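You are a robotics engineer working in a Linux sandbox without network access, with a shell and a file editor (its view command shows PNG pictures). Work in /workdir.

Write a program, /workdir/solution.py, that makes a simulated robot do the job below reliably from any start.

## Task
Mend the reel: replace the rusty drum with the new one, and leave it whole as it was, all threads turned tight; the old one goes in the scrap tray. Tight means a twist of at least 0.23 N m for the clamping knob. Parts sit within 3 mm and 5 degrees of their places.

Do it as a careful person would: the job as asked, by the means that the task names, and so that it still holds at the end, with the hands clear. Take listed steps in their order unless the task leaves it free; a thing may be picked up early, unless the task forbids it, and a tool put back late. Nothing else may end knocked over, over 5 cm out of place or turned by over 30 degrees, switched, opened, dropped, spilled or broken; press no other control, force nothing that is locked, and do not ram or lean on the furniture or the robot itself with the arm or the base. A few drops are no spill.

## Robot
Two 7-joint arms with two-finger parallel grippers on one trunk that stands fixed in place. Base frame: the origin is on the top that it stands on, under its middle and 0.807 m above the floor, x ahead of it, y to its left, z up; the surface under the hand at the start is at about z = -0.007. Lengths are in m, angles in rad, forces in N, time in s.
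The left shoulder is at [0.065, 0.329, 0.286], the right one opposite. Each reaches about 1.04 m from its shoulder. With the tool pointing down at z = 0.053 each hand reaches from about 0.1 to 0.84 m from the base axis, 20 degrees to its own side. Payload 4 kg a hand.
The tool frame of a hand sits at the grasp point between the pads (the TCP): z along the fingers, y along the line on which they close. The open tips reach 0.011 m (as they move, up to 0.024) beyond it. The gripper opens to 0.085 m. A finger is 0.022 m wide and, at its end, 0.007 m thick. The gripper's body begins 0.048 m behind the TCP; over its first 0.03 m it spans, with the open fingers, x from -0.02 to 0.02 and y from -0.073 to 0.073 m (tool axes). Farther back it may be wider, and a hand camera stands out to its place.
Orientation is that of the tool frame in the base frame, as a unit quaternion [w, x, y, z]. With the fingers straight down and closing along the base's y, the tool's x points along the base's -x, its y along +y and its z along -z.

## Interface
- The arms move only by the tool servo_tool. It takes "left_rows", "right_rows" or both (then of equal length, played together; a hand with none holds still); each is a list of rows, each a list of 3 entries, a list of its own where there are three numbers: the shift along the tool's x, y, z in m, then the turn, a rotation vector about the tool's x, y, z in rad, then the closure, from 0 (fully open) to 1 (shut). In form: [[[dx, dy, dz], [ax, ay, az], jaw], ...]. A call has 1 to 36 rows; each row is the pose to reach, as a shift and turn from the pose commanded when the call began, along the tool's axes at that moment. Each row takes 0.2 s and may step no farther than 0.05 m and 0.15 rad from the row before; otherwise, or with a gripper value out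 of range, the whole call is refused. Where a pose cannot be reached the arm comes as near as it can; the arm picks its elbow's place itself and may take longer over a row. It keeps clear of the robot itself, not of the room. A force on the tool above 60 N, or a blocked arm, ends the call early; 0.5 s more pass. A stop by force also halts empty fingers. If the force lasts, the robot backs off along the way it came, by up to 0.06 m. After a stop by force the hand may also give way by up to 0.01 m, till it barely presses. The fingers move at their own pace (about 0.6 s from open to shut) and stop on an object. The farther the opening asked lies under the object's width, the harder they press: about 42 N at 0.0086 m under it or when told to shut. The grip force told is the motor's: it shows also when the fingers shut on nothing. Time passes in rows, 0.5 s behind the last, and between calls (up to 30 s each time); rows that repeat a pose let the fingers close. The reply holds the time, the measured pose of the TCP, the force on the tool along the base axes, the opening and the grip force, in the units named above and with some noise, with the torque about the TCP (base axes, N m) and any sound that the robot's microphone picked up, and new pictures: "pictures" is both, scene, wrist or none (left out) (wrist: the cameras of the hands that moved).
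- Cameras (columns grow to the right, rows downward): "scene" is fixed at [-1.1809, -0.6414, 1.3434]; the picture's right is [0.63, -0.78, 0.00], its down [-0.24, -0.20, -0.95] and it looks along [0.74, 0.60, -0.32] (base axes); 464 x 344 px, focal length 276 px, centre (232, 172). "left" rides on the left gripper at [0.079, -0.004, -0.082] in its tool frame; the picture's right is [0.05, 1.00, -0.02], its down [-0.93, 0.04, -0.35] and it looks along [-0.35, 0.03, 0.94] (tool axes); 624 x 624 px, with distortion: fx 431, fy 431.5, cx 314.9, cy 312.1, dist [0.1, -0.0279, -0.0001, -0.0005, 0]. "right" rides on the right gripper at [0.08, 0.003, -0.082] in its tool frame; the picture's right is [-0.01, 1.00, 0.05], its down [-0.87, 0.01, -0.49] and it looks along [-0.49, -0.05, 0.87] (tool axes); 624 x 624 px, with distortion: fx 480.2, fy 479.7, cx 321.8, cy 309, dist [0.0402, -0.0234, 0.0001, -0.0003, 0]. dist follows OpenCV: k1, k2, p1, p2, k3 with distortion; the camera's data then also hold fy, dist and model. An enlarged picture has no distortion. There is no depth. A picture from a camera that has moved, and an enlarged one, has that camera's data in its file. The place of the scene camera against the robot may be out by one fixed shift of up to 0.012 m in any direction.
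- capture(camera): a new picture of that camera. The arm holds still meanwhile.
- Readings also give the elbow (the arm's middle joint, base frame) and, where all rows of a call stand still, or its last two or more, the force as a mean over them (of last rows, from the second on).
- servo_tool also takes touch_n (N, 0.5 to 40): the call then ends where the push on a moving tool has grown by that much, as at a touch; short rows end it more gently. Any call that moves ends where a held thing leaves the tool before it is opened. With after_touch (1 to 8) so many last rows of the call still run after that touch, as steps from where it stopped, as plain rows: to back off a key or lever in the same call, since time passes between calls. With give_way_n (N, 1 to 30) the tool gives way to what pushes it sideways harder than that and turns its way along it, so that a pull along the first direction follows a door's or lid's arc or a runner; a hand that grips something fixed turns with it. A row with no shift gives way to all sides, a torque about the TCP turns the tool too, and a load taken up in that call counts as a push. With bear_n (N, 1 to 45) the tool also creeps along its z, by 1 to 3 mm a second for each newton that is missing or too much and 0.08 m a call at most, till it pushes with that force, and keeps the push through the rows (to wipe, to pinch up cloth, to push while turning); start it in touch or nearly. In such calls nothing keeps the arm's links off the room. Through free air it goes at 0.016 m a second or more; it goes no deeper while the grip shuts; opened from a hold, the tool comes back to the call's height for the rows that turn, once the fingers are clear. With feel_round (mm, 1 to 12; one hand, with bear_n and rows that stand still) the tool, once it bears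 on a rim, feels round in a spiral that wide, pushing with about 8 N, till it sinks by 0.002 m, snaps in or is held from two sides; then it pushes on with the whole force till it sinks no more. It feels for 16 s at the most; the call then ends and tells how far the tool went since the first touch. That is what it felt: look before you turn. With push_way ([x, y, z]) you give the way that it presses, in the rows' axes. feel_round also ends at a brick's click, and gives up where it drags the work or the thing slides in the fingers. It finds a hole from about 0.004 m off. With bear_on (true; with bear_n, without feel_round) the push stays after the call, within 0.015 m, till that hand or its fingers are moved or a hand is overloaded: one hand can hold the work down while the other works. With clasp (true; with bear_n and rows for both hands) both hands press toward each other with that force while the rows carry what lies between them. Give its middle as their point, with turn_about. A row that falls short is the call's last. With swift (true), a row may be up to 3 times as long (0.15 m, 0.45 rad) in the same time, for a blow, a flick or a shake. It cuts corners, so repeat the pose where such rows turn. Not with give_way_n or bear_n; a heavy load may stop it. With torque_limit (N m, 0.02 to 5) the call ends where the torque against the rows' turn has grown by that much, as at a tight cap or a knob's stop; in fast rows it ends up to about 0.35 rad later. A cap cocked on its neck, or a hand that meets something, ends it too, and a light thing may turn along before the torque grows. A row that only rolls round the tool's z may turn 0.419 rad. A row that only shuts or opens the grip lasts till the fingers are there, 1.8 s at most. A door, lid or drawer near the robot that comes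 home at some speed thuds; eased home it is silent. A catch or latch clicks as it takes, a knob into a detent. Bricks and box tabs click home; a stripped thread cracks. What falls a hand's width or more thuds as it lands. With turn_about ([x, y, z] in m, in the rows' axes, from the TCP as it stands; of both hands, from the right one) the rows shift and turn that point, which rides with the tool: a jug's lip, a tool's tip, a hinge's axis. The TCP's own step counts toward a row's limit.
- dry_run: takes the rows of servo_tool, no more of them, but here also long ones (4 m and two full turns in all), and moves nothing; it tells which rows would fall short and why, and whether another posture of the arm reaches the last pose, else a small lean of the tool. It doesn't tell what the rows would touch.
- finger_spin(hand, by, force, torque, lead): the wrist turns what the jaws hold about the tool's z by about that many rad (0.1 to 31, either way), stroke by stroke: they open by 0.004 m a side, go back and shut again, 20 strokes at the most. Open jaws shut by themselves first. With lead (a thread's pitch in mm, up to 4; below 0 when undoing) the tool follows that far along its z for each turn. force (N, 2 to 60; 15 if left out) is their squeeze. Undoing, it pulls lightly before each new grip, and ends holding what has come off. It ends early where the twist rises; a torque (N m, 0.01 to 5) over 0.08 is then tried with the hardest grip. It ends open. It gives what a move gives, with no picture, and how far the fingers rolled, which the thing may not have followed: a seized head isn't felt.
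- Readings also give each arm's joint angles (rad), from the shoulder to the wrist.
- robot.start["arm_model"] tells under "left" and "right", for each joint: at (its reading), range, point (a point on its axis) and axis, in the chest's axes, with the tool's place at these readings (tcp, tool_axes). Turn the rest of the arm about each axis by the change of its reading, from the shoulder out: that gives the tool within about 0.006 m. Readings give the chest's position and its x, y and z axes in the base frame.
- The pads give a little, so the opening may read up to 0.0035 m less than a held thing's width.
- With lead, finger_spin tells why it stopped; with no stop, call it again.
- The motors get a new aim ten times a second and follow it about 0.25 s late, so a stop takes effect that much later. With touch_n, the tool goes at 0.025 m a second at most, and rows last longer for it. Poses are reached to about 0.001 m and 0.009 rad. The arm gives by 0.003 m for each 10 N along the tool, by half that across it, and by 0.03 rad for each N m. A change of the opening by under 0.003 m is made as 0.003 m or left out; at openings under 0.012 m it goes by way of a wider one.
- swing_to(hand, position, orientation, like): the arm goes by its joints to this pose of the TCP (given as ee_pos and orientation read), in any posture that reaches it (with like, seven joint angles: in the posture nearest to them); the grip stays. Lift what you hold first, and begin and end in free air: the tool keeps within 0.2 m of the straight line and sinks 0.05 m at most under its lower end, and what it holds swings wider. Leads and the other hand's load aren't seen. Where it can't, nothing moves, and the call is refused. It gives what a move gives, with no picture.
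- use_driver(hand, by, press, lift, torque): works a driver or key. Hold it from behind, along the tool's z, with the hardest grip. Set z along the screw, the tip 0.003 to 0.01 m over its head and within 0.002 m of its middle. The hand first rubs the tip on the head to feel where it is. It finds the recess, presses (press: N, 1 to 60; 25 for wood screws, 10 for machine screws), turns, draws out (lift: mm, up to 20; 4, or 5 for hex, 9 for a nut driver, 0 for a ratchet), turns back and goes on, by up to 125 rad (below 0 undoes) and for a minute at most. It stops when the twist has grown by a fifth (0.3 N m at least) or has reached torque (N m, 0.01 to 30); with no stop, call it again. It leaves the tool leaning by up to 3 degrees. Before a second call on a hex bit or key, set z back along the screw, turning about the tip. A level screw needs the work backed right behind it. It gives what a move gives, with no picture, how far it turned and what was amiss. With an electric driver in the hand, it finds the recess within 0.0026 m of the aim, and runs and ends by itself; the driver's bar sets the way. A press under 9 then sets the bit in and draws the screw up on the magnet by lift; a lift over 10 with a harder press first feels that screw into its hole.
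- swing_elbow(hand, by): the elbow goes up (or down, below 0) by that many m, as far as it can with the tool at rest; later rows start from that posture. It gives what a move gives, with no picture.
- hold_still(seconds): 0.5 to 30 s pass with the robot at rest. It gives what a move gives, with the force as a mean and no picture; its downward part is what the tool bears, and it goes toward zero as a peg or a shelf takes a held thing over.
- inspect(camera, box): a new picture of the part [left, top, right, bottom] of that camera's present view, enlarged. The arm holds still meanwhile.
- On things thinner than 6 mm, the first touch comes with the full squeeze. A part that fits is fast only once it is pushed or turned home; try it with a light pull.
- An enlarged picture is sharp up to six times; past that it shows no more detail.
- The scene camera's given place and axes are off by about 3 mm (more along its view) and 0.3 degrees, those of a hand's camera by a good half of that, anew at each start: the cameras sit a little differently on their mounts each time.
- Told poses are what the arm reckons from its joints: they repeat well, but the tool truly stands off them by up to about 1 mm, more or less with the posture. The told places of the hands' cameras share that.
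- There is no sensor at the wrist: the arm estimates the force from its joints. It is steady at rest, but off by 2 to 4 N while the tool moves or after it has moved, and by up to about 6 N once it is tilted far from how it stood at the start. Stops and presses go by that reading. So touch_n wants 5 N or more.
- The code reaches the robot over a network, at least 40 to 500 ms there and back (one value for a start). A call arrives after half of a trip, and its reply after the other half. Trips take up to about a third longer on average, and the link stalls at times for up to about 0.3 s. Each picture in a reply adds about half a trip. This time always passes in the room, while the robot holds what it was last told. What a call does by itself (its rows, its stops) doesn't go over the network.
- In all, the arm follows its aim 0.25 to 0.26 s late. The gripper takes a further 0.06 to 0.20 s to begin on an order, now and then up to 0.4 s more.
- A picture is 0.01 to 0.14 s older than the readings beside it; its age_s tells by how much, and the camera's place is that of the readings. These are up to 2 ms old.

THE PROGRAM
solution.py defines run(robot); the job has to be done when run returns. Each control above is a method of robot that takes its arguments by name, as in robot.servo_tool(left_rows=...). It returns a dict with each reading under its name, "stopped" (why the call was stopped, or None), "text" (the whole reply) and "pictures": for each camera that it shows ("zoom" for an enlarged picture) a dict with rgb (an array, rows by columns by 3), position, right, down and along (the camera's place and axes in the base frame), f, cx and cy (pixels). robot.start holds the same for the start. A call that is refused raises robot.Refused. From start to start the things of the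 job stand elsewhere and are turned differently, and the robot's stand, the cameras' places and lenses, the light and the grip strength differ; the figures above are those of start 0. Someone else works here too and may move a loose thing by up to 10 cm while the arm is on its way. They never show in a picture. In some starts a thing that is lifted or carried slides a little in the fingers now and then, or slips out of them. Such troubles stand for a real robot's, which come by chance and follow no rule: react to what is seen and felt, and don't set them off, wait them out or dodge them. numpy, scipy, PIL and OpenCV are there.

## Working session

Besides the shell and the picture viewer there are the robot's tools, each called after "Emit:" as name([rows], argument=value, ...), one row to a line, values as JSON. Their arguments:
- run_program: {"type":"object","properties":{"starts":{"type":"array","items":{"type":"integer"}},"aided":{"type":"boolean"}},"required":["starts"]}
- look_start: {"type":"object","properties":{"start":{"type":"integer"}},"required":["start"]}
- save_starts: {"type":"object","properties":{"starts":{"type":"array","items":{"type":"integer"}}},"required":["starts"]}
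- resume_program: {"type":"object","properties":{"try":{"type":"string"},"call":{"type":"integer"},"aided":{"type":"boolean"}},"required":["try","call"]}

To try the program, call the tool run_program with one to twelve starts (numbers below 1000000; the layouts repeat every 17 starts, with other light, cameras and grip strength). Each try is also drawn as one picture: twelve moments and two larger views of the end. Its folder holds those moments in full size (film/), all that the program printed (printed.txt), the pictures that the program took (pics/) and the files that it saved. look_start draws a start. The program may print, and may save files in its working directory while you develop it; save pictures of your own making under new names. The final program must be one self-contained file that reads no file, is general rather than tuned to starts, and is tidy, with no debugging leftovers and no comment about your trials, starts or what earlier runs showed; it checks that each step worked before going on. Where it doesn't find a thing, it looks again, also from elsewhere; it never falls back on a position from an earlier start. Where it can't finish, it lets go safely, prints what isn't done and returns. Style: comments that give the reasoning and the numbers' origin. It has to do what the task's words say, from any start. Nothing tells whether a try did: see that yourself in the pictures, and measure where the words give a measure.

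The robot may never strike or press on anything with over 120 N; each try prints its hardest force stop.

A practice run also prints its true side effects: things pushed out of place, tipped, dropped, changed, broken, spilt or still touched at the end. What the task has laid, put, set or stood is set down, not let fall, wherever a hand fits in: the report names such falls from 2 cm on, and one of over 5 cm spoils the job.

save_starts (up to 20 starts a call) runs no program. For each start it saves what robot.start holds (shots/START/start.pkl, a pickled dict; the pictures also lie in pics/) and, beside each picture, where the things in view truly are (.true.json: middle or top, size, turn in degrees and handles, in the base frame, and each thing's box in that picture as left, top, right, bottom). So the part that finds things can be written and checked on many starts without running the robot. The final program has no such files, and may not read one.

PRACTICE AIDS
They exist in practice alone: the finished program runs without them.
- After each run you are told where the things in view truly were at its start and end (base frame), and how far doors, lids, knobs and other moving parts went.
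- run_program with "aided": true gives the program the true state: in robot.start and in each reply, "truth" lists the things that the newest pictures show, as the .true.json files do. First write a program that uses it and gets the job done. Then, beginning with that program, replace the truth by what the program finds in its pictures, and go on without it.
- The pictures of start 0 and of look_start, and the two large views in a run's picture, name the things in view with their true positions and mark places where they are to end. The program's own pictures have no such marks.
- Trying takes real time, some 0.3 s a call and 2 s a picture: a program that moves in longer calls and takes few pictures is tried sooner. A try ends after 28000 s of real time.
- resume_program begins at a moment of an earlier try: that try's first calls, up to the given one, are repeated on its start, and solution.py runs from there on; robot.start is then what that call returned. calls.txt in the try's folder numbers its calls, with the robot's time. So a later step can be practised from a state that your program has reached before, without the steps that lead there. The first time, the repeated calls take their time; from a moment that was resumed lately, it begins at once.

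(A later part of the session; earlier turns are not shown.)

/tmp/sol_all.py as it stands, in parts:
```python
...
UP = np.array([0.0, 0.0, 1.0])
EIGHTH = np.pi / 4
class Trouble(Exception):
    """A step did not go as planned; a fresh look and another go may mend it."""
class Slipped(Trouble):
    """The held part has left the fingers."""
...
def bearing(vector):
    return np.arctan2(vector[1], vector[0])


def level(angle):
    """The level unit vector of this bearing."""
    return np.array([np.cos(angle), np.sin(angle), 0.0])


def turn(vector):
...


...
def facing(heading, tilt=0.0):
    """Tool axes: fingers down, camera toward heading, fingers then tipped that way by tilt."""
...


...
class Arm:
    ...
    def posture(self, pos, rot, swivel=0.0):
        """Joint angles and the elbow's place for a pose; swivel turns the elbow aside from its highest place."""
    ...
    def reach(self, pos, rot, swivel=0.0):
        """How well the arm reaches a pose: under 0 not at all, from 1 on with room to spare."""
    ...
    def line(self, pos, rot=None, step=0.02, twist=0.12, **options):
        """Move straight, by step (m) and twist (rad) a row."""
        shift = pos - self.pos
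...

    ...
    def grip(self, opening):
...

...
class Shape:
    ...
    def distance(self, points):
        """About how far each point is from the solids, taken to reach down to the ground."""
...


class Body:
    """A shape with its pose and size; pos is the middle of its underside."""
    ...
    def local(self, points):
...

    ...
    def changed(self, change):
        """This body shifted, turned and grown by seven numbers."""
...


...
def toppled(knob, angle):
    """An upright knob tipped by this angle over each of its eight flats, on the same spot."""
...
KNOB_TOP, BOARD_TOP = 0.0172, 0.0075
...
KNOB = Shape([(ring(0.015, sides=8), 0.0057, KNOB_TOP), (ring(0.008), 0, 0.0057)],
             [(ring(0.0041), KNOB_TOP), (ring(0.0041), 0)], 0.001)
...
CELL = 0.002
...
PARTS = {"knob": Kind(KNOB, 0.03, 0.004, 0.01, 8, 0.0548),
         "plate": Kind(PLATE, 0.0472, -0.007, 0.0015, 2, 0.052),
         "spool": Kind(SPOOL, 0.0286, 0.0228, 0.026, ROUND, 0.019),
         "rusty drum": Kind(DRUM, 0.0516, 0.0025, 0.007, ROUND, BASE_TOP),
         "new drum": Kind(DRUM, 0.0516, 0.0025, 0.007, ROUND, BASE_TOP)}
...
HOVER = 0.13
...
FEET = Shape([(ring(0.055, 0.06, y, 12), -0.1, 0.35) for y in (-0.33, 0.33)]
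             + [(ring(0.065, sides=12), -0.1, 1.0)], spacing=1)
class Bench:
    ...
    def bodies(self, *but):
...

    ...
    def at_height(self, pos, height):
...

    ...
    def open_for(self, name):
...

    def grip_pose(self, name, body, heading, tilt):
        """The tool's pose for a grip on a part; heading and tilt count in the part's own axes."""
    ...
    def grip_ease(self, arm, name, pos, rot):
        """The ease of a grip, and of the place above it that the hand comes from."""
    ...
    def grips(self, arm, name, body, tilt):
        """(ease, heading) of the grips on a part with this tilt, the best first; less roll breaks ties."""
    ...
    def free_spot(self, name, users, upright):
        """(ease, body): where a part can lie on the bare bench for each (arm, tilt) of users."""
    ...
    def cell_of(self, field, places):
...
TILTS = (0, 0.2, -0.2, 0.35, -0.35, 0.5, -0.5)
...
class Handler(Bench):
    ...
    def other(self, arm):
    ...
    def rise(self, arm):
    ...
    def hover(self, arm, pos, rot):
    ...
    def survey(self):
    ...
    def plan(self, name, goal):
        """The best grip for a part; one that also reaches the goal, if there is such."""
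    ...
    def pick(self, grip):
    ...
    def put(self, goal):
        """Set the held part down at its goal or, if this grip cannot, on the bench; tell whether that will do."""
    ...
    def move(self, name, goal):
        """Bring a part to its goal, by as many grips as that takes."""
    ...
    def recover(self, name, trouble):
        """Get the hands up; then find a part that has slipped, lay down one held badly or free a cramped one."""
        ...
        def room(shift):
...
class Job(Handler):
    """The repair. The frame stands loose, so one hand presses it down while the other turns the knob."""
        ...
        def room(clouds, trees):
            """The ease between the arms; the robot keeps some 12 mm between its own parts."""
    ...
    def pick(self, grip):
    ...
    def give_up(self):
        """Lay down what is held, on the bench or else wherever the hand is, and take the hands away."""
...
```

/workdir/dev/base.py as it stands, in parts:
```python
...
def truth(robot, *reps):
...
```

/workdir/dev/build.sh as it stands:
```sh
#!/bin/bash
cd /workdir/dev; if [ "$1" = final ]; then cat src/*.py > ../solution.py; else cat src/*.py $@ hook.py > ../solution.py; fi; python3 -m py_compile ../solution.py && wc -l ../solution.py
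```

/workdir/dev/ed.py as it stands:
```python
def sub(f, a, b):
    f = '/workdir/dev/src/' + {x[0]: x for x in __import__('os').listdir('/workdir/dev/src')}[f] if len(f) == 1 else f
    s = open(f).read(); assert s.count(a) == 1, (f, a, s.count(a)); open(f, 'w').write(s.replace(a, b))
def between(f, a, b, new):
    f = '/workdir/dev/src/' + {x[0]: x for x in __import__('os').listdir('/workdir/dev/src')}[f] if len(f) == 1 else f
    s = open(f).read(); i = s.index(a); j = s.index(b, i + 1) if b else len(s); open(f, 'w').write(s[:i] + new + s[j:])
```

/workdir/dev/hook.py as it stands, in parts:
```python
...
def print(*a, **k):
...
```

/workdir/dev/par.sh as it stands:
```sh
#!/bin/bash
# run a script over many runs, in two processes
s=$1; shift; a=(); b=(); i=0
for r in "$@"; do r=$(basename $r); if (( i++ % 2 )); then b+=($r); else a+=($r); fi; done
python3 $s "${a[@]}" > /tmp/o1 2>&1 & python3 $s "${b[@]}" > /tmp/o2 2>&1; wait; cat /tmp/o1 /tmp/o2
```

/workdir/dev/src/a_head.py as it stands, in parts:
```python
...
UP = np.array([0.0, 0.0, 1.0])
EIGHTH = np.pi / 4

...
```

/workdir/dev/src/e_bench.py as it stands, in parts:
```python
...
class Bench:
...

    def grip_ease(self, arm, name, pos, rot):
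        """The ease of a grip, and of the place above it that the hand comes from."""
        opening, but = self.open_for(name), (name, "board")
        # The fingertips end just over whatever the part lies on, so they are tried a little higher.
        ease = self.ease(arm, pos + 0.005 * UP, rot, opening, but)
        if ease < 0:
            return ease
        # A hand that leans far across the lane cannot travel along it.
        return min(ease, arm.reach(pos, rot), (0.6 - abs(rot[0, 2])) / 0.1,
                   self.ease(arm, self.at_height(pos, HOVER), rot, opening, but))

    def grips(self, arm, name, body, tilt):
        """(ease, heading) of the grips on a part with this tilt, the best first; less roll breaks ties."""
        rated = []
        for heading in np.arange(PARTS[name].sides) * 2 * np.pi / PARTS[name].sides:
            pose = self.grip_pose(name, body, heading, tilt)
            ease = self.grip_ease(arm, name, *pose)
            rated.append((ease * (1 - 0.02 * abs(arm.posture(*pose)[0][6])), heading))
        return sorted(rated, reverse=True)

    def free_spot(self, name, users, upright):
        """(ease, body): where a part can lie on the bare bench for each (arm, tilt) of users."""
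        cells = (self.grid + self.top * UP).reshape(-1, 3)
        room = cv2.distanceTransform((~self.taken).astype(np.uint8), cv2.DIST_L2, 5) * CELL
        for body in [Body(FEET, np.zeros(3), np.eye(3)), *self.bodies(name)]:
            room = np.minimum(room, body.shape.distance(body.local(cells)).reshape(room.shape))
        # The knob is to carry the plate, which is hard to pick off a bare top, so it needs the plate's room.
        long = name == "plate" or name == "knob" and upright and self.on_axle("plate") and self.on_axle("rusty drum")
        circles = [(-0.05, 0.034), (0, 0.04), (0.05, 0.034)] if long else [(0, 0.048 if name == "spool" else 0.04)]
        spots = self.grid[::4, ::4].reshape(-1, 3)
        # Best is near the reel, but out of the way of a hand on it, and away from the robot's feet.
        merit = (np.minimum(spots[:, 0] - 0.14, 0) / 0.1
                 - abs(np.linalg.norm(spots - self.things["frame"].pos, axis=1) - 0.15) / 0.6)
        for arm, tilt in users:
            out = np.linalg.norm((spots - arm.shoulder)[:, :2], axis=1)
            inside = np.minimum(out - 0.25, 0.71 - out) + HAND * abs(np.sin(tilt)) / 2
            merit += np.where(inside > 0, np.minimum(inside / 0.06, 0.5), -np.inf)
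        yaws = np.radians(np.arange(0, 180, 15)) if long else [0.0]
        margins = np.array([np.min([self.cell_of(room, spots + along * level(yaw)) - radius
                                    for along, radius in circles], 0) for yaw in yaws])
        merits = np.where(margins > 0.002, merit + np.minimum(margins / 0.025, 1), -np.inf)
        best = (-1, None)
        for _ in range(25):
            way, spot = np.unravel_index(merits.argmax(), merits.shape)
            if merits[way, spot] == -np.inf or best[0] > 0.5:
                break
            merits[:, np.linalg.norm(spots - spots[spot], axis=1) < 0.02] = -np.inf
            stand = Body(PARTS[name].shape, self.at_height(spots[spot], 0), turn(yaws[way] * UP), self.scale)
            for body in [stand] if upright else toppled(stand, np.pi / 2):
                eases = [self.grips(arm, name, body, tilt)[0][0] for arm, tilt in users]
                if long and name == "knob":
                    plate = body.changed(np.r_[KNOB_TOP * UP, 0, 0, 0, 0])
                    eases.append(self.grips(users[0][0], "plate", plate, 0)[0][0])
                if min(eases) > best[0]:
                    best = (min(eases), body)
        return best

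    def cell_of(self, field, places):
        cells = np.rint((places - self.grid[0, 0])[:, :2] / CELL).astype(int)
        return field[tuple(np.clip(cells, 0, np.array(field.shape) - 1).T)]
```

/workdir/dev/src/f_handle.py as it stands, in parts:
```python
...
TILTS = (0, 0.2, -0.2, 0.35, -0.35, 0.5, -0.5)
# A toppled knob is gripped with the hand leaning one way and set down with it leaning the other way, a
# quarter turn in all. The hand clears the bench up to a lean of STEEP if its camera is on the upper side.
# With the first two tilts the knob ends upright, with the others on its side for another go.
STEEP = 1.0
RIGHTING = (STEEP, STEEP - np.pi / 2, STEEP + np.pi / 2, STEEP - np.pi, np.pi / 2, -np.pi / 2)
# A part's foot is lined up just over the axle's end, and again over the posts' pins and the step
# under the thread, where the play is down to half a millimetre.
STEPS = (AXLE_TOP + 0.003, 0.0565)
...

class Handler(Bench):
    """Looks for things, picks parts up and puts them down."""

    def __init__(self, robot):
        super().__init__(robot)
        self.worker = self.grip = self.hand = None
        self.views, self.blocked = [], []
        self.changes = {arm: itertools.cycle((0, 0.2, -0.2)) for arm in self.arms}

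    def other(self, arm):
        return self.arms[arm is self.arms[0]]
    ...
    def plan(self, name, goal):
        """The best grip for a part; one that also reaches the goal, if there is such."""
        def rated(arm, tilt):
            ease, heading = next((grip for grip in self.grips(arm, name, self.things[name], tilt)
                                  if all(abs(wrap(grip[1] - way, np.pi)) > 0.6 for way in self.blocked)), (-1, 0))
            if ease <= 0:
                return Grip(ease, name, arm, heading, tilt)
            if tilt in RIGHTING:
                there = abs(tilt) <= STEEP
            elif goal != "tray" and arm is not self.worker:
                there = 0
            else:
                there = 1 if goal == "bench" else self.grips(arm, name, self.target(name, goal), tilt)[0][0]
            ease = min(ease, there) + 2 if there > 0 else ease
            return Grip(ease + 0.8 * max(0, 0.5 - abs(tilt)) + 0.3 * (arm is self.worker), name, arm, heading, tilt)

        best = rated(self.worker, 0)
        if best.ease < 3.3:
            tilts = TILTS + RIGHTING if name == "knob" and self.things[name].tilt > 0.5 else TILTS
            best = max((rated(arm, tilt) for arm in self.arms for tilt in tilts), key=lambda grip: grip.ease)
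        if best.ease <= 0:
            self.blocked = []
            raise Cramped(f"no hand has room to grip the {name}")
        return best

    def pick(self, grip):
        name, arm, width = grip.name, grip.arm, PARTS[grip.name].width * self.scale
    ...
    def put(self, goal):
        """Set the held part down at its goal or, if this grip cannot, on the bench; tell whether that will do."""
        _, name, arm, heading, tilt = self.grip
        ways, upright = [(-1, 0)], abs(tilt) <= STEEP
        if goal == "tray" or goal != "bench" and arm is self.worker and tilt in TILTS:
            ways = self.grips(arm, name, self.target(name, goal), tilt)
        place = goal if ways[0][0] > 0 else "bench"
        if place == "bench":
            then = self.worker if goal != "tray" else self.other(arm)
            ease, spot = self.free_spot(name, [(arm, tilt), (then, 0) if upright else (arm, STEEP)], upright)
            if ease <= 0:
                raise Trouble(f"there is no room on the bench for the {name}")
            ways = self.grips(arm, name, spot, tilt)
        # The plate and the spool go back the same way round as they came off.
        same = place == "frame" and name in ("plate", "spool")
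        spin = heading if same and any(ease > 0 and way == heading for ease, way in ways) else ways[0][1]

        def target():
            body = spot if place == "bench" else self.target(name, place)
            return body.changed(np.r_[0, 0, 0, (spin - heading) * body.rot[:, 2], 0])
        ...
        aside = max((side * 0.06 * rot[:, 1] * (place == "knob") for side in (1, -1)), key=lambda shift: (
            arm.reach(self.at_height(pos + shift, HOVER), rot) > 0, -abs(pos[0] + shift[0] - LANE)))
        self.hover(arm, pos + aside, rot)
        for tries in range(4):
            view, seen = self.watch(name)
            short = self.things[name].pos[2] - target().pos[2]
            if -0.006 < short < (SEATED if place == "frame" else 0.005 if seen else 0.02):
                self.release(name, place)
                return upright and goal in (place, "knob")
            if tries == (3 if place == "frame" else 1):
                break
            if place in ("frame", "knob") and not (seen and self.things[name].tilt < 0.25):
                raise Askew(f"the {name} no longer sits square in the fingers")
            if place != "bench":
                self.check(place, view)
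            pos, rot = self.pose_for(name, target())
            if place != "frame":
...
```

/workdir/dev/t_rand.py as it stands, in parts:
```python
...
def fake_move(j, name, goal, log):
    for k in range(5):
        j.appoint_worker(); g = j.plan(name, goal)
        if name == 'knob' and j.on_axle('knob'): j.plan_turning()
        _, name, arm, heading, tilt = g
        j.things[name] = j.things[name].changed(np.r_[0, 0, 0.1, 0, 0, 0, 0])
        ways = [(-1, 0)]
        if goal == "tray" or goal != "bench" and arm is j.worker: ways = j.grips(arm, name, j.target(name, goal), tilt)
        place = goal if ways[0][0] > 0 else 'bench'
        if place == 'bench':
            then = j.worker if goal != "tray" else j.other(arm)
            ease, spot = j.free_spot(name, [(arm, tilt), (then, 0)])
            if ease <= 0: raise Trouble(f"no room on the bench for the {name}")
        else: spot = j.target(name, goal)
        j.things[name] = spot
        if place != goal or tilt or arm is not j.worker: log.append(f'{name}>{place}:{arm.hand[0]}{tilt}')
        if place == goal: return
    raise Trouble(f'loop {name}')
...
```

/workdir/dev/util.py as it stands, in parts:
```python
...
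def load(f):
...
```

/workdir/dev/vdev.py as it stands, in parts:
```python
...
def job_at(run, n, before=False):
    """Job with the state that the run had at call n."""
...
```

```bash
cd /workdir/dev; cat > t_top2.py <<'EOF'
from vdev import *
j=job_at('031_start70',300); a=j.arms[1]
for p in ([.3,0,0],[.3,.15,0],[.3,-.15,0],[.38,-.3,0]):
  for tilt,sw in itertools.product((0.9,),(0,.4,.8)):
    s=''
    for h in range(0,360,30):
        b=Body(KNOB,j.at_height(np.array(p),0),np.eye(3)); pos,rot=j.grip_pose('knob',b,np.radians(h),tilt); q=a.posture(pos,rot)[0]
        s+=f'{h}:{max(min(a.reach(pos,rot,w),1,a.reach(j.at_height(pos,HOVER),rot,w)) for w in (sw,-sw)):.1f} '
        if not sw: s+=f'({q[6]:.1f}) '
    print(p,tilt,sw,s)
  for tilt in (.7,.6,.5):
    s=''
    for h in range(0,360,30):
        b=Body(KNOB,j.at_height(np.array(p),0),np.eye(3)); pos,rot=j.grip_pose('knob',b,np.radians(h),tilt)
        s+=f'{h}:{min(a.reach(pos,rot),1,a.reach(j.at_height(pos,HOVER),rot)):.1f} '
    print(p,tilt,s)
EOF
python3 t_top2.py
```

```text
[0.3, 0, 0] 0.9 0 0:-1.4 (3.1) 30:-1.9 (2.7) 60:-3.7 (0.2) 90:-1.4 (-2.8) 120:-1.1 (3.0) 150:-0.5 (2.7) 180:-0.5 (2.8) 210:-1.0 (2.9) 240:-1.3 (-3.1) 270:-0.7 (-2.8) 300:-0.5 (-2.7) 330:-0.6 (-2.8) 
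[0.3, 0, 0] 0.9 0.4 0:-1.4 30:-1.9 60:-3.7 90:-1.1 120:-0.4 150:0.3 180:0.1 210:-0.4 240:-0.8 270:-0.2 300:0.2 330:0.2 
[0.3, 0, 0] 0.9 0.8 0:-0.3 30:-1.9 60:-3.7 90:0.0 120:1.0 150:1.0 180:0.8 210:0.1 240:-0.7 270:0.4 300:1.0 330:1.0 
[0.3, 0, 0] 0.7 0:-1.1 30:-0.8 60:-2.0 90:-1.1 120:-0.7 150:-0.3 180:-0.5 210:-1.0 240:-1.3 270:-0.7 300:-0.4 330:-0.4 
[0.3, 0, 0] 0.6 0:-0.8 30:-0.1 60:-1.1 90:-1.4 120:-0.4 150:-0.1 180:-0.4 210:-1.0 240:-1.3 270:-0.7 300:-0.3 330:-0.2 
[0.3, 0, 0] 0.5 0:-0.3 30:0.8 60:0.0 90:-1.0 120:-0.0 150:0.0 180:-0.3 210:-0.9 240:-1.3 270:-0.7 300:-0.2 330:0.1 
[0.3, 0.15, 0] 0.9 0 0:-0.3 (-2.7) 30:-1.4 (-3.1) 60:1.0 (-0.0) 90:-1.4 (-3.1) 120:-0.5 (2.7) 150:0.2 (2.5) 180:0.2 (2.5) 210:-1.5 (2.6) 240:-2.7 (3.1) 270:-2.0 (-2.7) 300:-0.4 (-2.5) 330:0.2 (-2.5) 
[0.3, 0.15, 0] 0.9 0.4 0:0.3 30:-0.8 60:1.0 90:1.0 120:-0.1 150:0.7 180:0.6 210:-1.5 240:-2.7 270:-2.0 300:-0.0 330:0.7 
[0.3, 0.15, 0] 0.9 0.8 0:1.0 30:1.0 60:1.0 90:1.0 120:1.0 150:1.0 180:1.0 210:-1.5 240:-2.7 270:-2.0 300:0.0 330:1.0 
[0.3, 0.15, 0] 0.7 0:0.3 30:-0.7 60:1.0 90:-1.0 120:0.1 150:0.4 180:0.2 210:-1.0 240:-0.9 270:-0.3 300:0.1 330:0.4 
[0.3, 0.15, 0] 0.6 0:0.6 30:-0.1 60:1.0 90:-0.4 120:0.6 150:0.6 180:0.2 210:-0.4 240:-1.4 270:-0.6 300:0.1 330:0.5 
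[0.3, 0.15, 0] 0.5 0:1.0 30:0.9 60:1.0 90:0.6 120:1.0 150:0.8 180:0.3 210:-0.5 240:-1.4 270:-0.7 300:0.1 330:0.7 
[0.3, -0.15, 0] 0.9 0 0:-2.7 (2.3) 30:-7.5 (0.9) 60:-5.1 (-1.9) 90:-1.3 (-2.7) 120:-1.3 (3.1) 150:-0.9 (2.9) 180:-1.0 (3.0) 210:-1.4 (3.1) 240:-1.2 (-3.0) 270:-0.9 (-2.9) 300:-1.0 (-3.0) 330:-1.2 (3.0) 
[0.3, -0.15, 0] 0.9 0.4 0:-2.7 30:-7.5 60:-5.1 90:-0.7 120:-0.2 150:-0.0 180:-0.2 210:-0.6 240:-0.4 270:-0.1 300:-0.0 330:-1.0 
[0.3, -0.15, 0] 0.9 0.8 0:-2.7 30:-7.5 60:-5.1 90:-0.8 120:1.0 150:1.0 180:0.5 210:0.0 240:0.3 270:0.8 300:1.0 330:1.0 
[0.3, -0.15, 0] 0.7 0:-2.7 30:-6.2 60:-4.6 90:-0.7 120:-1.1 150:-0.8 180:-1.0 210:-1.4 240:-1.2 270:-0.9 300:-0.9 330:-1.3 
[0.3, -0.15, 0] 0.6 0:-2.5 30:-5.3 60:-4.1 90:-0.5 120:-1.0 150:-0.7 180:-1.0 210:-1.4 240:-1.1 270:-0.8 300:-0.8 330:-1.5 
[0.3, -0.15, 0] 0.5 0:-2.1 30:-4.2 60:-3.4 90:-0.4 120:-0.8 150:-0.6 180:-0.9 210:-1.4 240:-1.1 270:-0.7 300:-0.6 330:-1.3 
[0.38, -0.3, 0] 0.9 0 0:-7.0 (1.2) 30:-4.4 (-2.1) 60:-1.2 (-2.8) 90:-1.1 (3.0) 120:-0.8 (2.9) 150:-1.0 (2.9) 180:-1.4 (3.1) 210:-1.1 (-3.0) 240:-0.9 (-2.9) 270:-0.9 (-2.9) 300:-1.2 (3.0) 330:-2.5 (2.4) 
[0.38, -0.3, 0] 0.9 0.4 0:-7.0 30:-4.4 60:-0.8 90:-0.1 120:0.0 150:-0.2 180:-0.7 210:-0.4 240:-0.0 270:0.0 300:-1.0 330:-2.5 
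[0.38, -0.3, 0] 0.9 0.8 0:-7.0 30:-4.4 60:-0.7 90:1.0 120:1.0 150:0.5 180:-0.0 210:0.3 240:0.8 270:1.0 300:1.0 330:-2.5 
[0.38, -0.3, 0] 0.7 0:-5.5 30:-3.7 60:-1.0 90:-0.9 120:-0.7 150:-1.0 180:-1.4 210:-1.1 240:-0.8 270:-0.8 300:-1.5 330:-2.3 
[0.38, -0.3, 0] 0.6 0:-4.5 30:-3.2 60:-1.2 90:-0.8 120:-0.6 150:-0.9 180:-1.4 210:-1.1 240:-0.7 270:-0.6 300:-1.3 330:-2.0 
[0.38, -0.3, 0] 0.5 0:-3.4 30:-2.4 60:-1.5 90:-0.6 120:-0.5 150:-0.9 180:-1.4 210:-1.1 240:-0.6 270:-0.5 300:-1.0 330:-1.5 
```

```bash
cd /workdir/dev; cat > /tmp/e.py <<'EOF'
import sys; sys.path.insert(0,'/workdir/dev')
from ed import *
between('e', '    def grip_ease(', '    def grips(', '''    def grip_ease(self, arm, name, pos, rot):
        """The ease of a grip, and of the place above it that the hand comes from."""
        opening, but = self.open_for(name), (name, "board")
        # A steep lean with the camera on top takes up the wrist's roll; there the elbow may help.
        swivel = max((-0.45, 0.45), key=lambda way: arm.reach(pos, rot, way)) if rot[2, 0] > 0.7 else 0.0
        # The fingertips end just over whatever the part lies on, so they are tried a little higher.
        ease = self.ease(arm, pos + 0.005 * UP, rot, opening, but, swivel)
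        if ease < 0:
            return ease
        # A hand that leans far across the lane cannot travel along it.
        return min(ease, arm.reach(pos, rot, swivel), (0.62 - abs(rot[0, 2])) / 0.1,
                   self.ease(arm, self.at_height(pos, HOVER), rot, opening, but, swivel))

''')
sub('f','STEEP = 1.0','STEEP = 0.9')
EOF
python3 /tmp/e.py; (python3 t_top.py | tail -12) & python3 - <<'EOF'
import pickle,glob
for f in sorted(glob.glob('/workdir/runs/0[23]*/log.pkl')):
    L=pickle.load(open(f,'rb')); m=min((r[h+'_joint angles'][5],h,r['call'][0]) for r in L for h in('left','right') if h+'_joint angles' in r)
    if m[0]<0.3: print(f,m)
EOF
wait
```

```text
/workdir/runs/023_start0/log.pkl (0.178, 'right', 300)
/workdir/runs/025_start0/log.pkl (-1.285, 'left', 407)
/workdir/runs/025_start10/log.pkl (0.164, 'right', 174)
/workdir/runs/025_start14/log.pkl (-0.229, 'right', 231)
/workdir/runs/025_start3/log.pkl (0.199, 'left', 218)
/workdir/runs/025_start8/log.pkl (0.26, 'right', 199)
/workdir/runs/026_start18/log.pkl (0.265, 'right', 228)
/workdir/runs/026_start24/log.pkl (0.281, 'right', 239)
/workdir/runs/026_start27/log.pkl (0.159, 'right', 169)
/workdir/runs/026_start28/log.pkl (0.297, 'right', 482)
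/workdir/runs/026_start33/log.pkl (-0.169, 'right', 257)
/workdir/runs/029_start36/log.pkl (0.197, 'right', 231)
/workdir/runs/029_start37/log.pkl (0.236, 'left', 218)
/workdir/runs/029_start38/log.pkl (0.251, 'right', 300)
/workdir/runs/029_start39/log.pkl (0.147, 'right', 163)
/workdir/runs/029_start45/log.pkl (0.117, 'right', 263)
/workdir/runs/029_start49/log.pkl (0.136, 'right', 230)
/workdir/runs/029_start50/log.pkl (0.218, 'right', 202)
/workdir/runs/030_start51/log.pkl (-0.168, 'right', 236)
/workdir/runs/030_start52/log.pkl (0.267, 'right', 206)
/workdir/runs/030_start56/log.pkl (0.152, 'right', 165)
/workdir/runs/030_start57/log.pkl (0.257, 'right', 241)
/workdir/runs/030_start58/log.pkl (0.283, 'right', 244)
/workdir/runs/030_start59/log.pkl (0.262, 'right', 215)
/workdir/runs/030_start61/log.pkl (0.166, 'right', 288)
/workdir/runs/030_start64/log.pkl (0.079, 'right', 202)
/workdir/runs/030_start65/log.pkl (-0.204, 'right', 227)
/workdir/runs/031_start70/log.pkl (0.202, 'right', 224)
/workdir/runs/031_start71/log.pkl (0.244, 'left', 226)
/workdir/runs/031_start72/log.pkl (0.244, 'right', 290)
/workdir/runs/031_start73/log.pkl (0.171, 'right', 297)
/workdir/runs/031_start74/log.pkl (0.255, 'right', 239)
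/workdir/runs/031_start75/log.pkl (0.211, 'left', 242)
/workdir/runs/031_start76/log.pkl (0.274, 'right', 215)
/workdir/runs/031_start78/log.pkl (0.15, 'right', 302)
/workdir/runs/031_start79/log.pkl (0.082, 'right', 260)
/workdir/runs/031_start81/log.pkl (0.091, 'right', 211)
/workdir/runs/032_start82/log.pkl (0.106, 'right', 235)
/workdir/runs/032_start84/log.pkl (0.237, 'right', 261)
/workdir/runs/032_start85/log.pkl (-0.211, 'right', 272)
/workdir/runs/032_start86/log.pkl (0.278, 'right', 255)
/workdir/runs/033_start82/log.pkl (-0.211, 'right', 234)
/workdir/runs/033_start83/log.pkl (0.152, 'right', 412)
031_start70 l2.5(0.0) r0.9(0.3)  | r0.9(0.3)  | r2.5(0.0) l0.9(0.4)  | r-1.6(0.7) r0.9(0.1) 
031_start71 r2.5(-0.1) NOSPOT | r1.6(1.0) r0.9(1.0)  | r2.5(-0.1) NOSPOT | r-1.6(1.0) r0.9(0.9) 
031_start72 r2.5(0.1) l0.9(0.3)  | r1.6(0.5) r0.9(0.3)  | r2.5(0.1) l0.9(0.1)  | r-2.2(0.8) r0.9(0.1) 
031_start73 r2.5(-0.0) NOSPOT | l-0.5(1.0)  | r2.5(-0.0) NOSPOT | r-2.2(-0.0) NOSPOT
031_start74 r2.5(0.2) l0.9(-0.0) NOSPOT | CRAMP | l2.5(-0.0) NOSPOT | r0.9(0.2) 
031_start75 r2.5(-0.0) NOSPOT | r-1.6(1.0) r0.9(0.1)  | r2.5(-0.0) NOSPOT | CRAMP
031_start76 r2.5(-0.0) NOSPOT | r-1.6(1.0) r0.9(0.1)  | l2.5(-0.0) NOSPOT | r-1.6(1.0) r0.9(0.1) 
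031_start77 l2.5(-0.0) NOSPOT | CRAMP | l-2.2(-0.0) NOSPOT | l-1.6(0.6) l0.9(0.1) 
031_start78 CRAMP | CRAMP | CRAMP | r-1.6(0.5) r0.9(0.0) 
031_start79 CRAMP | l1.6(0.6) r0.9(0.1)  | CRAMP | r-2.2(0.6) r0.9(0.2) 
031_start80 r2.5(-0.0) NOSPOT | r1.6(0.6) r0.9(0.3)  | l2.5(-0.0) NOSPOT | l1.6(1.0) r0.9(0.1) 
031_start81 r2.5(-0.1) NOSPOT | CRAMP | l2.5(0.1) l0.9(0.2)  | r1.6(1.0) r0.9(0.4) 
```

```bash
cd /workdir/dev; cat > /tmp/e.py <<'EOF'
import sys; sys.path.insert(0,'/workdir/dev')
from ed import *
between('f', '# A toppled knob is gripped', "# A part's foot is lined up", '''# A toppled knob is gripped with the hand leaning one way and set down with it leaning the other way, a
# quarter turn at a time: by STEEP with the camera on top, and by the rest with it just clear of the bench.
# Where there is no room for that, the knob is first carried elsewhere as it lies.
STEEP = 0.9
RIGHTING = (*(STEEP + count * QUARTER for count in (-2, -1, 0, 1)),
            *(tilt + count * QUARTER for tilt in TILTS for count in (-1, 1, 2)))
''')
sub('a','EIGHTH = np.pi / 4','QUARTER, EIGHTH = np.pi / 2, np.pi / 4')
sub('f','''

class Handler(''','''

def lie_after(tilt):
    """How far from upright a part gripped with this tilt has to be set down: by none, one or two quarter turns."""
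    return QUARTER * np.ceil((abs(tilt) - STEEP - 0.01) / QUARTER)


class Handler(''')
sub('f','there = abs(tilt) <= STEEP','there = lie_after(tilt) < self.things[name].tilt - 0.5')
sub('f','ways, upright = [(-1, 0)], abs(tilt) <= STEEP','ways, lie = [(-1, 0)], lie_after(tilt)')
sub('f','[(arm, tilt), (then, 0) if upright else (arm, STEEP)], upright)','[(arm, tilt), (then, STEEP + lie - QUARTER if lie else 0)], lie)')
sub('f','return upright and goal in','return not lie and goal in')
sub('e','''users, upright):
        """(ease, body): where a part can lie on the bare bench for each (arm, tilt) of users."""''','''users, lie):
        """(ease, body): where a part, tipped by lie, can rest on the bare bench for each (arm, tilt) of users."""''')
sub('e','name == "knob" and upright and','name == "knob" and not lie and')
sub('e','for body in [stand] if upright else toppled(stand, np.pi / 2):','for body in toppled(stand, lie) if lie else [stand]:')
sub('e','for _ in range(25):','for count in range(25):')
sub('e','spots[spot], axis=1) < 0.02]','spots[spot], axis=1) < 0.02 + 0.002 * count]')
EOF
python3 /tmp/e.py; sed -i 's/np\.pi \/ 2\b/QUARTER/g' src/[b-g]_*.py; sed -i 's/up=abs(g.tilt)<=STEEP; e,spot=.*up); s+=/lie=lie_after(g.tilt); up=not lie; e,spot=j.free_spot("knob",[(g.arm,g.tilt),(j.worker,STEEP+lie-QUARTER if lie else 0)],lie); s+=/; s/^for run,n,name in (.*/for run,n,name in ():/; s/for d in sorted(glob.glob(.*/for d in ["\/workdir\/runs\/"+x for x in sys.argv[1:]]:/' t_top.py; sed -i 's/(then, 0)\])/(then, 0)], 0)/' t_rand.py; time ./par.sh t_top.py ../runs/031_*
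```

```text
031_start70 l2.5(0.1) r0.9(0.3)  | r0.9(0.3)  | r2.5(-0.0) NOSPOT | r-1.8(1.0) r0.9(0.2) 
031_start72 r2.5(0.1) l0.9(0.1)  | r-2.1(1.0) r0.9(0.6)  | r2.6(1.0) r2.5(0.1) l0.9(0.2)  | r0.9(0.4) 
031_start74 l2.5(0.0) r0.9(-0.0) NOSPOT | r1.2(1.0) r0.9(-0.0) NOSPOT | r3.3(0.6) r2.5(0.1) l0.9(0.4)  | l0.9(0.4) 
031_start76 r2.5(-0.0) NOSPOT | r-2.2(1.0) r0.9(0.1)  | r2.5(-0.0) NOSPOT | l0.9(0.1) 
031_start78 r2.5(-0.0) NOSPOT | r0.9(0.0)  | r3.1(1.0) r2.5(-0.0) NOSPOT | r2.1(-0.0) NOSPOT
031_start80 r2.5(-0.0) NOSPOT | r0.9(0.1)  | r2.5(-0.0) NOSPOT | r0.9(0.2) 
031_start71 r2.5(0.2) r0.9(1.0)  | r-1.6(1.0) r-0.5(1.0)  | r2.5(-0.0) NOSPOT | l1.2(0.9) r0.9(0.9) 
031_start73 l2.5(0.1) r0.9(0.0)  | l0.9(-0.0) NOSPOT | r2.5(-0.0) NOSPOT | r1.1(1.0) r0.9(0.2) 
031_start75 r2.5(-0.0) NOSPOT | CRAMP | r2.5(-0.0) NOSPOT | l-1.6(0.6) r0.9(0.3) 
031_start77 r2.5(-0.0) NOSPOT | r1.2(0.6) r0.9(0.2)  | l2.5(0.1) r0.9(0.7)  | r1.2(0.9) r0.9(0.7) 
031_start79 r2.5(-0.0) NOSPOT | CRAMP | r2.5(-0.0) NOSPOT | r0.9(0.1) 
031_start81 l3.1(0.8) r2.5(-0.0) NOSPOT | r2.5(-0.0) NOSPOT | l2.5(0.2) r0.9(0.4)  | r2.1(0.2) r0.9(0.4) 
real	1m20.340s
user	2m24.788s
sys	0m8.309s
```

```bash
cd /workdir/dev; cat > t_top3.py <<'EOF'
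from vdev import *
ims=[]
for run in ('031_start76','031_start80','031_start75'):
    S,_=pickle.load(open(f'/workdir/runs/{run}/states.pkl','rb')); j=job_at(run,S[3]['n'])
    cells=(j.grid+j.top*UP).reshape(-1,3); room=cv2.distanceTransform((~j.taken).astype(np.uint8), cv2.DIST_L2, 5)*CELL
    for body in [Body(FEET,np.zeros(3),np.eye(3)),*j.bodies('knob')]: room=np.minimum(room,body.shape.distance(body.local(cells)).reshape(room.shape))
    im=np.dstack([np.where(room<=0,60,np.where(room>0.042,255,170)).astype(np.uint8)]*3); im=cv2.resize(im,None,fx=1.6,fy=1.6)
    for p in j.grid[::20,::20].reshape(-1,3):
        if j.cell_of(room,p[None])[0]<0.02: continue
        b=Body(KNOB,j.at_height(p,0),np.eye(3))
        for a,c in zip(j.arms,((255,0,0),(0,0,255))):
            for h in np.radians(range(0,360,15)):
                if j.grip_ease(a,'knob',*j.grip_pose('knob',b,h,.9))>0:
                    q=lambda p: tuple(np.round((p-j.grid[0,0])[1::-1]/CELL*1.6).astype(int))
                    cv2.line(im,q(p),q(p-0.016*level(h)),c,1)
    ims.append(im)
cv2.imwrite('/tmp/m.png',np.vstack(ims))
EOF
python3 t_top3.py
```

```text
(no output)
```

View /tmp/m.png

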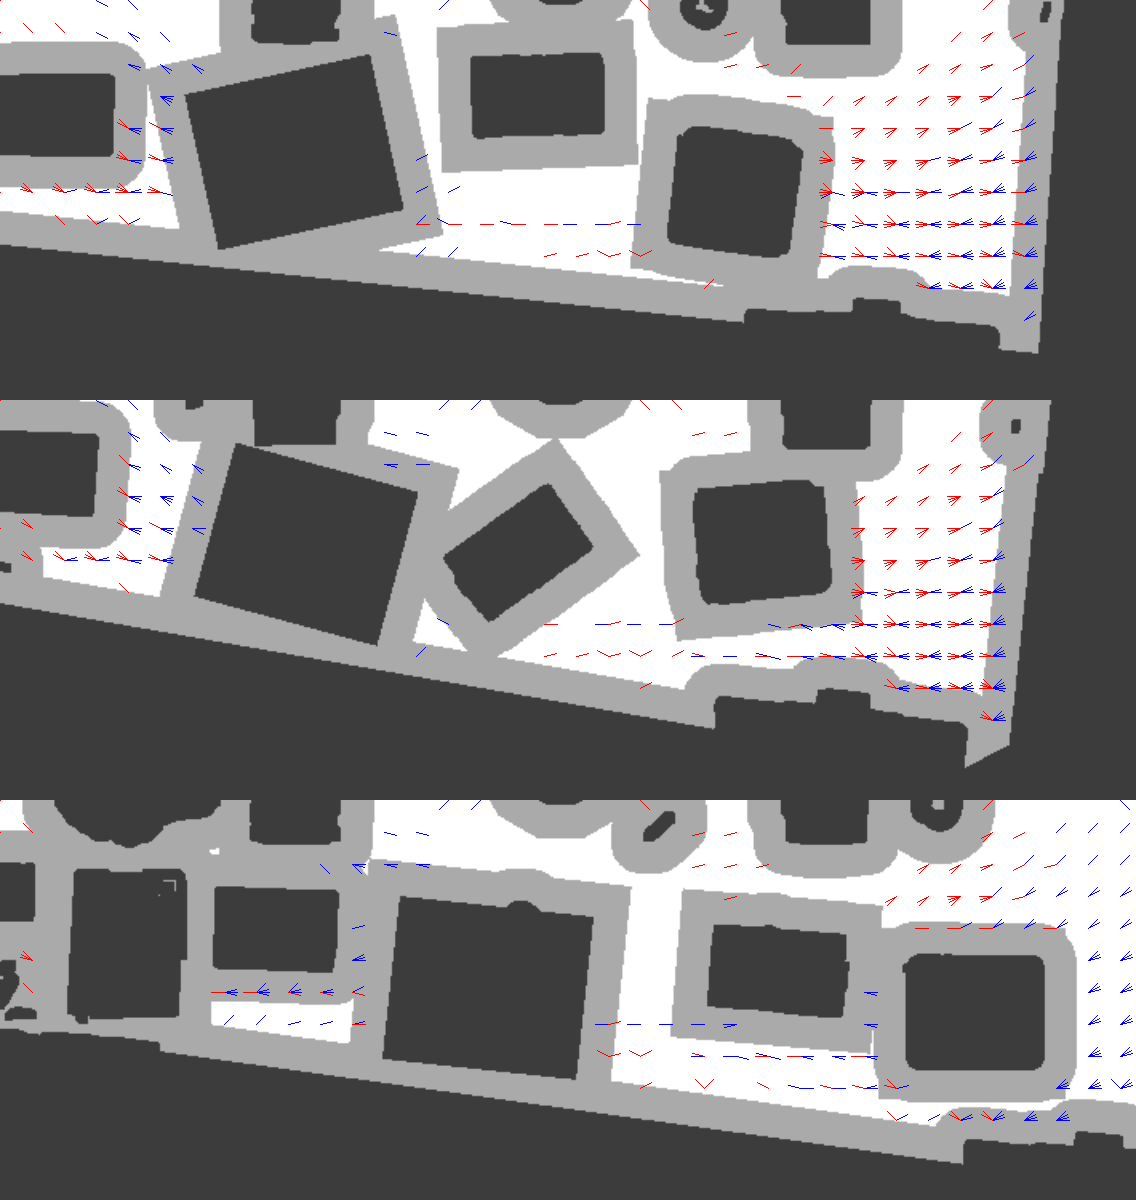

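```bash
cd /workdir/dev; cat > /tmp/e.py <<'EOF'
import sys; sys.path.insert(0,'/workdir/dev')
from ed import *
between('e', "        # Best is near the reel", "    def cell_of", '''        frame, board = self.things["frame"].pos, self.things["board"].pos
        # Beyond the board stand desk things of unknown height.
        spots = spots[(spots - board) @ (frame - board) > 0]
        # Best is near the reel, but out of the way of a hand on it, and away from the robot's feet.
        merit = np.minimum(spots[:, 0] - 0.14, 0) / 0.1 - abs(np.linalg.norm(spots - frame, axis=1) - 0.15) / 0.6
        for arm, tilt in users:
            out = np.linalg.norm((spots - arm.shoulder)[:, :2], axis=1)
            inside = np.minimum(out - 0.25, 0.71 - out) + 0.15 * abs(tilt)
            merit += np.where(inside > 0, np.minimum(inside / 0.06, 0.5), -np.inf)
        yaws = np.radians(np.arange(0, 180, 15)) if long else [0.0]
        margins = np.array([np.min([self.cell_of(room, spots + along * level(yaw)) - radius
                                    for along, radius in circles], 0) for yaw in yaws])
        merits = np.where(margins > 0.002, merit + np.minimum(margins / 0.025, 1), -np.inf)
        best = (0, None)
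        for count in range(400):
            way, spot = np.unravel_index(merits.argmax(), merits.shape)
            if merits[way, spot] == -np.inf or best[0] > (0.5 if count < 25 else 0.1):
                break
            merits[:, np.linalg.norm(spots - spots[spot], axis=1) < 0.02] = -np.inf
            stand = Body(PARTS[name].shape, self.at_height(spots[spot], 0), turn(yaws[way] * UP), self.scale)
            for body in toppled(stand, lie) if lie else [stand]:
                uses = [(arm, name, body, tilt) for arm, tilt in users]
                if long and name == "knob":
                    uses.append((users[0][0], "plate", body.changed(np.r_[KNOB_TOP * UP, 0, 0, 0, 0]), 0))
                if all(self.grips(*use)[0][0] > best[0] for use in uses):
                    best = (min(self.grips(*use)[0][0] for use in uses), body)
        return best

''')
between('f', '            then = self.worker if goal', '                raise Trouble(f"there is no room', '''            taker = self.worker if goal != "tray" else self.other(arm)
            for then in (taker, self.other(taker)):
                spot = self.free_spot(name, [(arm, tilt), (then, STEEP + lie - QUARTER if lie else 0)], lie)
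                if spot:
                    break
            else:
''')
sub('e','''        return best

    def cell_of''','''        return best[1]

    def cell_of''')
sub('e','"""(ease, body): where a part, tipped by lie, can rest on the bare bench for each (arm, tilt) of users."""','"""A part, tipped by lie, where it can rest on the bare bench for each (arm, tilt) of users; or None."""')
sub('t_top.py','e,spot=j.free_spot("knob",[(g.arm,g.tilt),(j.worker,STEEP+lie-QUARTER if lie else 0)],lie);','F=lambda a:j.free_spot("knob",[(g.arm,g.tilt),(a,STEEP+lie-QUARTER if lie else 0)],lie); spot=F(j.worker) or F(j.other(j.worker)); e=j.grips(g.arm,"knob",spot,g.tilt)[0][0] if spot else -1;')
sub('t_rand.py','ease, spot = j.free_spot(name, [(arm, tilt), (then, 0)], 0)','spot = j.free_spot(name, [(arm, tilt), (then, 0)], 0); ease = spot is not None')
EOF
python3 /tmp/e.py; time ./par.sh t_top.py ../runs/031_*
```

```text
031_start70 l2.5(0.1) r0.9(0.2)  | r0.9(0.3)  | r2.5(0.0) l0.9(0.4)  | r-1.8(1.0) r0.9(0.1) 
031_start72 r2.5(0.1) l0.9(0.3)  | r-2.1(1.0) r0.9(0.3)  | r2.6(1.0) r2.5(0.1) l0.9(0.1)  | r0.9(0.1) 
031_start74 l2.5(0.1) r-0.7(0.7)  | r1.2(1.0) r0.9(0.1)  | r3.3(1.0) r2.5(0.1) l0.9(0.4)  | l0.9(0.4) 
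031_start76 r2.5(1.0) l0.9(0.0)  | r-2.2(1.0) r0.9(0.3)  | r2.5(1.0) l0.9(0.1)  | l0.9(0.1) 
031_start78 r2.5(0.8) l0.9(0.4)  | r0.9(-1.0) NOSPOT | r3.1(0.9) r2.5(0.8) l0.9(0.4)  | r2.1(1.0) l0.9(0.4) 
031_start80 r2.5(0.5) l0.9(0.2)  | r0.9(0.9)  | r2.5(0.0) l0.9(0.1)  | r0.9(0.2) 
031_start71 r2.5(1.0) l0.9(0.1)  | r-1.6(1.0) r-0.5(1.0)  | r2.5(0.5) l0.9(0.2)  | l1.2(0.9) r0.9(0.9) 
031_start73 l2.5(0.1) r-0.7(1.0)  | l0.9(0.4)  | r2.5(1.0) l0.9(0.1)  | r1.1(1.0) r0.9(0.5) 
031_start75 r2.5(0.6) l0.9(0.1)  | CRAMP | r2.5(0.6) l0.9(0.2)  | l-1.6(0.6) r0.9(0.2) 
031_start77 r2.5(0.0) r0.9(1.0)  | r1.2(0.6) r0.9(1.0)  | l2.5(0.1) r0.9(0.6)  | r1.2(1.0) r0.9(0.6) 
031_start79 r2.5(0.0) l0.9(0.1)  | CRAMP | r2.5(0.1) l0.9(0.5)  | r0.9(0.2) 
031_start81 l3.1(1.0) r2.5(0.2) l0.9(0.1)  | r2.5(0.2) l0.9(0.1)  | l2.5(0.3) r0.9(0.4)  | r2.1(1.0) r0.9(0.4) 
real	2m55.393s
user	5m7.017s
sys	0m14.262s
```

```bash
cd /workdir/dev; cat > tumble.py <<'EOF'


# ---- dev only: lets the knob tumble, to try the righting
def run(robot):
    job = Job(robot); dice = np.random.default_rng(int(np.asarray(robot.start['pictures']['left']['rgb']).sum()))
    job.survey(); job.move("knob", "bench")
    for k in range(4):
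        try:
            g = job.plan("knob", "frame")
            if g.arm is not job.worker:
                job.pick(g); job.put("frame"); g = job.plan("knob", "frame")
            job.pick(g); arm = g.arm
            spot = job.free_spot("knob", [(arm, 0)], 0); tilt = dice.uniform(-1.15, -0.8)
            pos = job.at_height(spot.pos, HOVER)
            rot = max((facing(h, tilt) for h in np.radians([60, 75, 90, 105, 120, -60, -75, -90, -105, -120])), key=lambda r: job.ease(arm, pos, r, 0.03, ("knob",)) + 0.1 * dice.random())
            job.hover(arm, pos, rot)
            low = [h for h in np.arange(0.04, 0.131, 0.01) if job.ease(arm, job.at_height(pos, h), rot, 0.04, ("knob",)) > 0.3] + [0.13]
            arm.line(job.at_height(pos, max(low[0], dice.uniform(0.04, 0.09))))
            arm.grip(0.04); print('DROP')
            job.rise(arm); arm.line(arm.pos, facing(bearing(rot[:, 0])))
            try: job.recover("knob", Slipped("x"))
            except Trouble as e: print(e)
            print('lies', np.round(job.things['knob'].pos * 1000), round(np.degrees(job.things['knob'].tilt)))
            if job.things['knob'].tilt > 0.3:
                job.move("knob", "bench"); print('now', round(np.degrees(job.things['knob'].tilt)), robot.truth['clamping knob'].get('tilt'))
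        except Trouble as e:
            print('FAIL', e); job.give_up(); return
EOF
./build.sh tumble.py
```

```text
1681 ../solution.py
```

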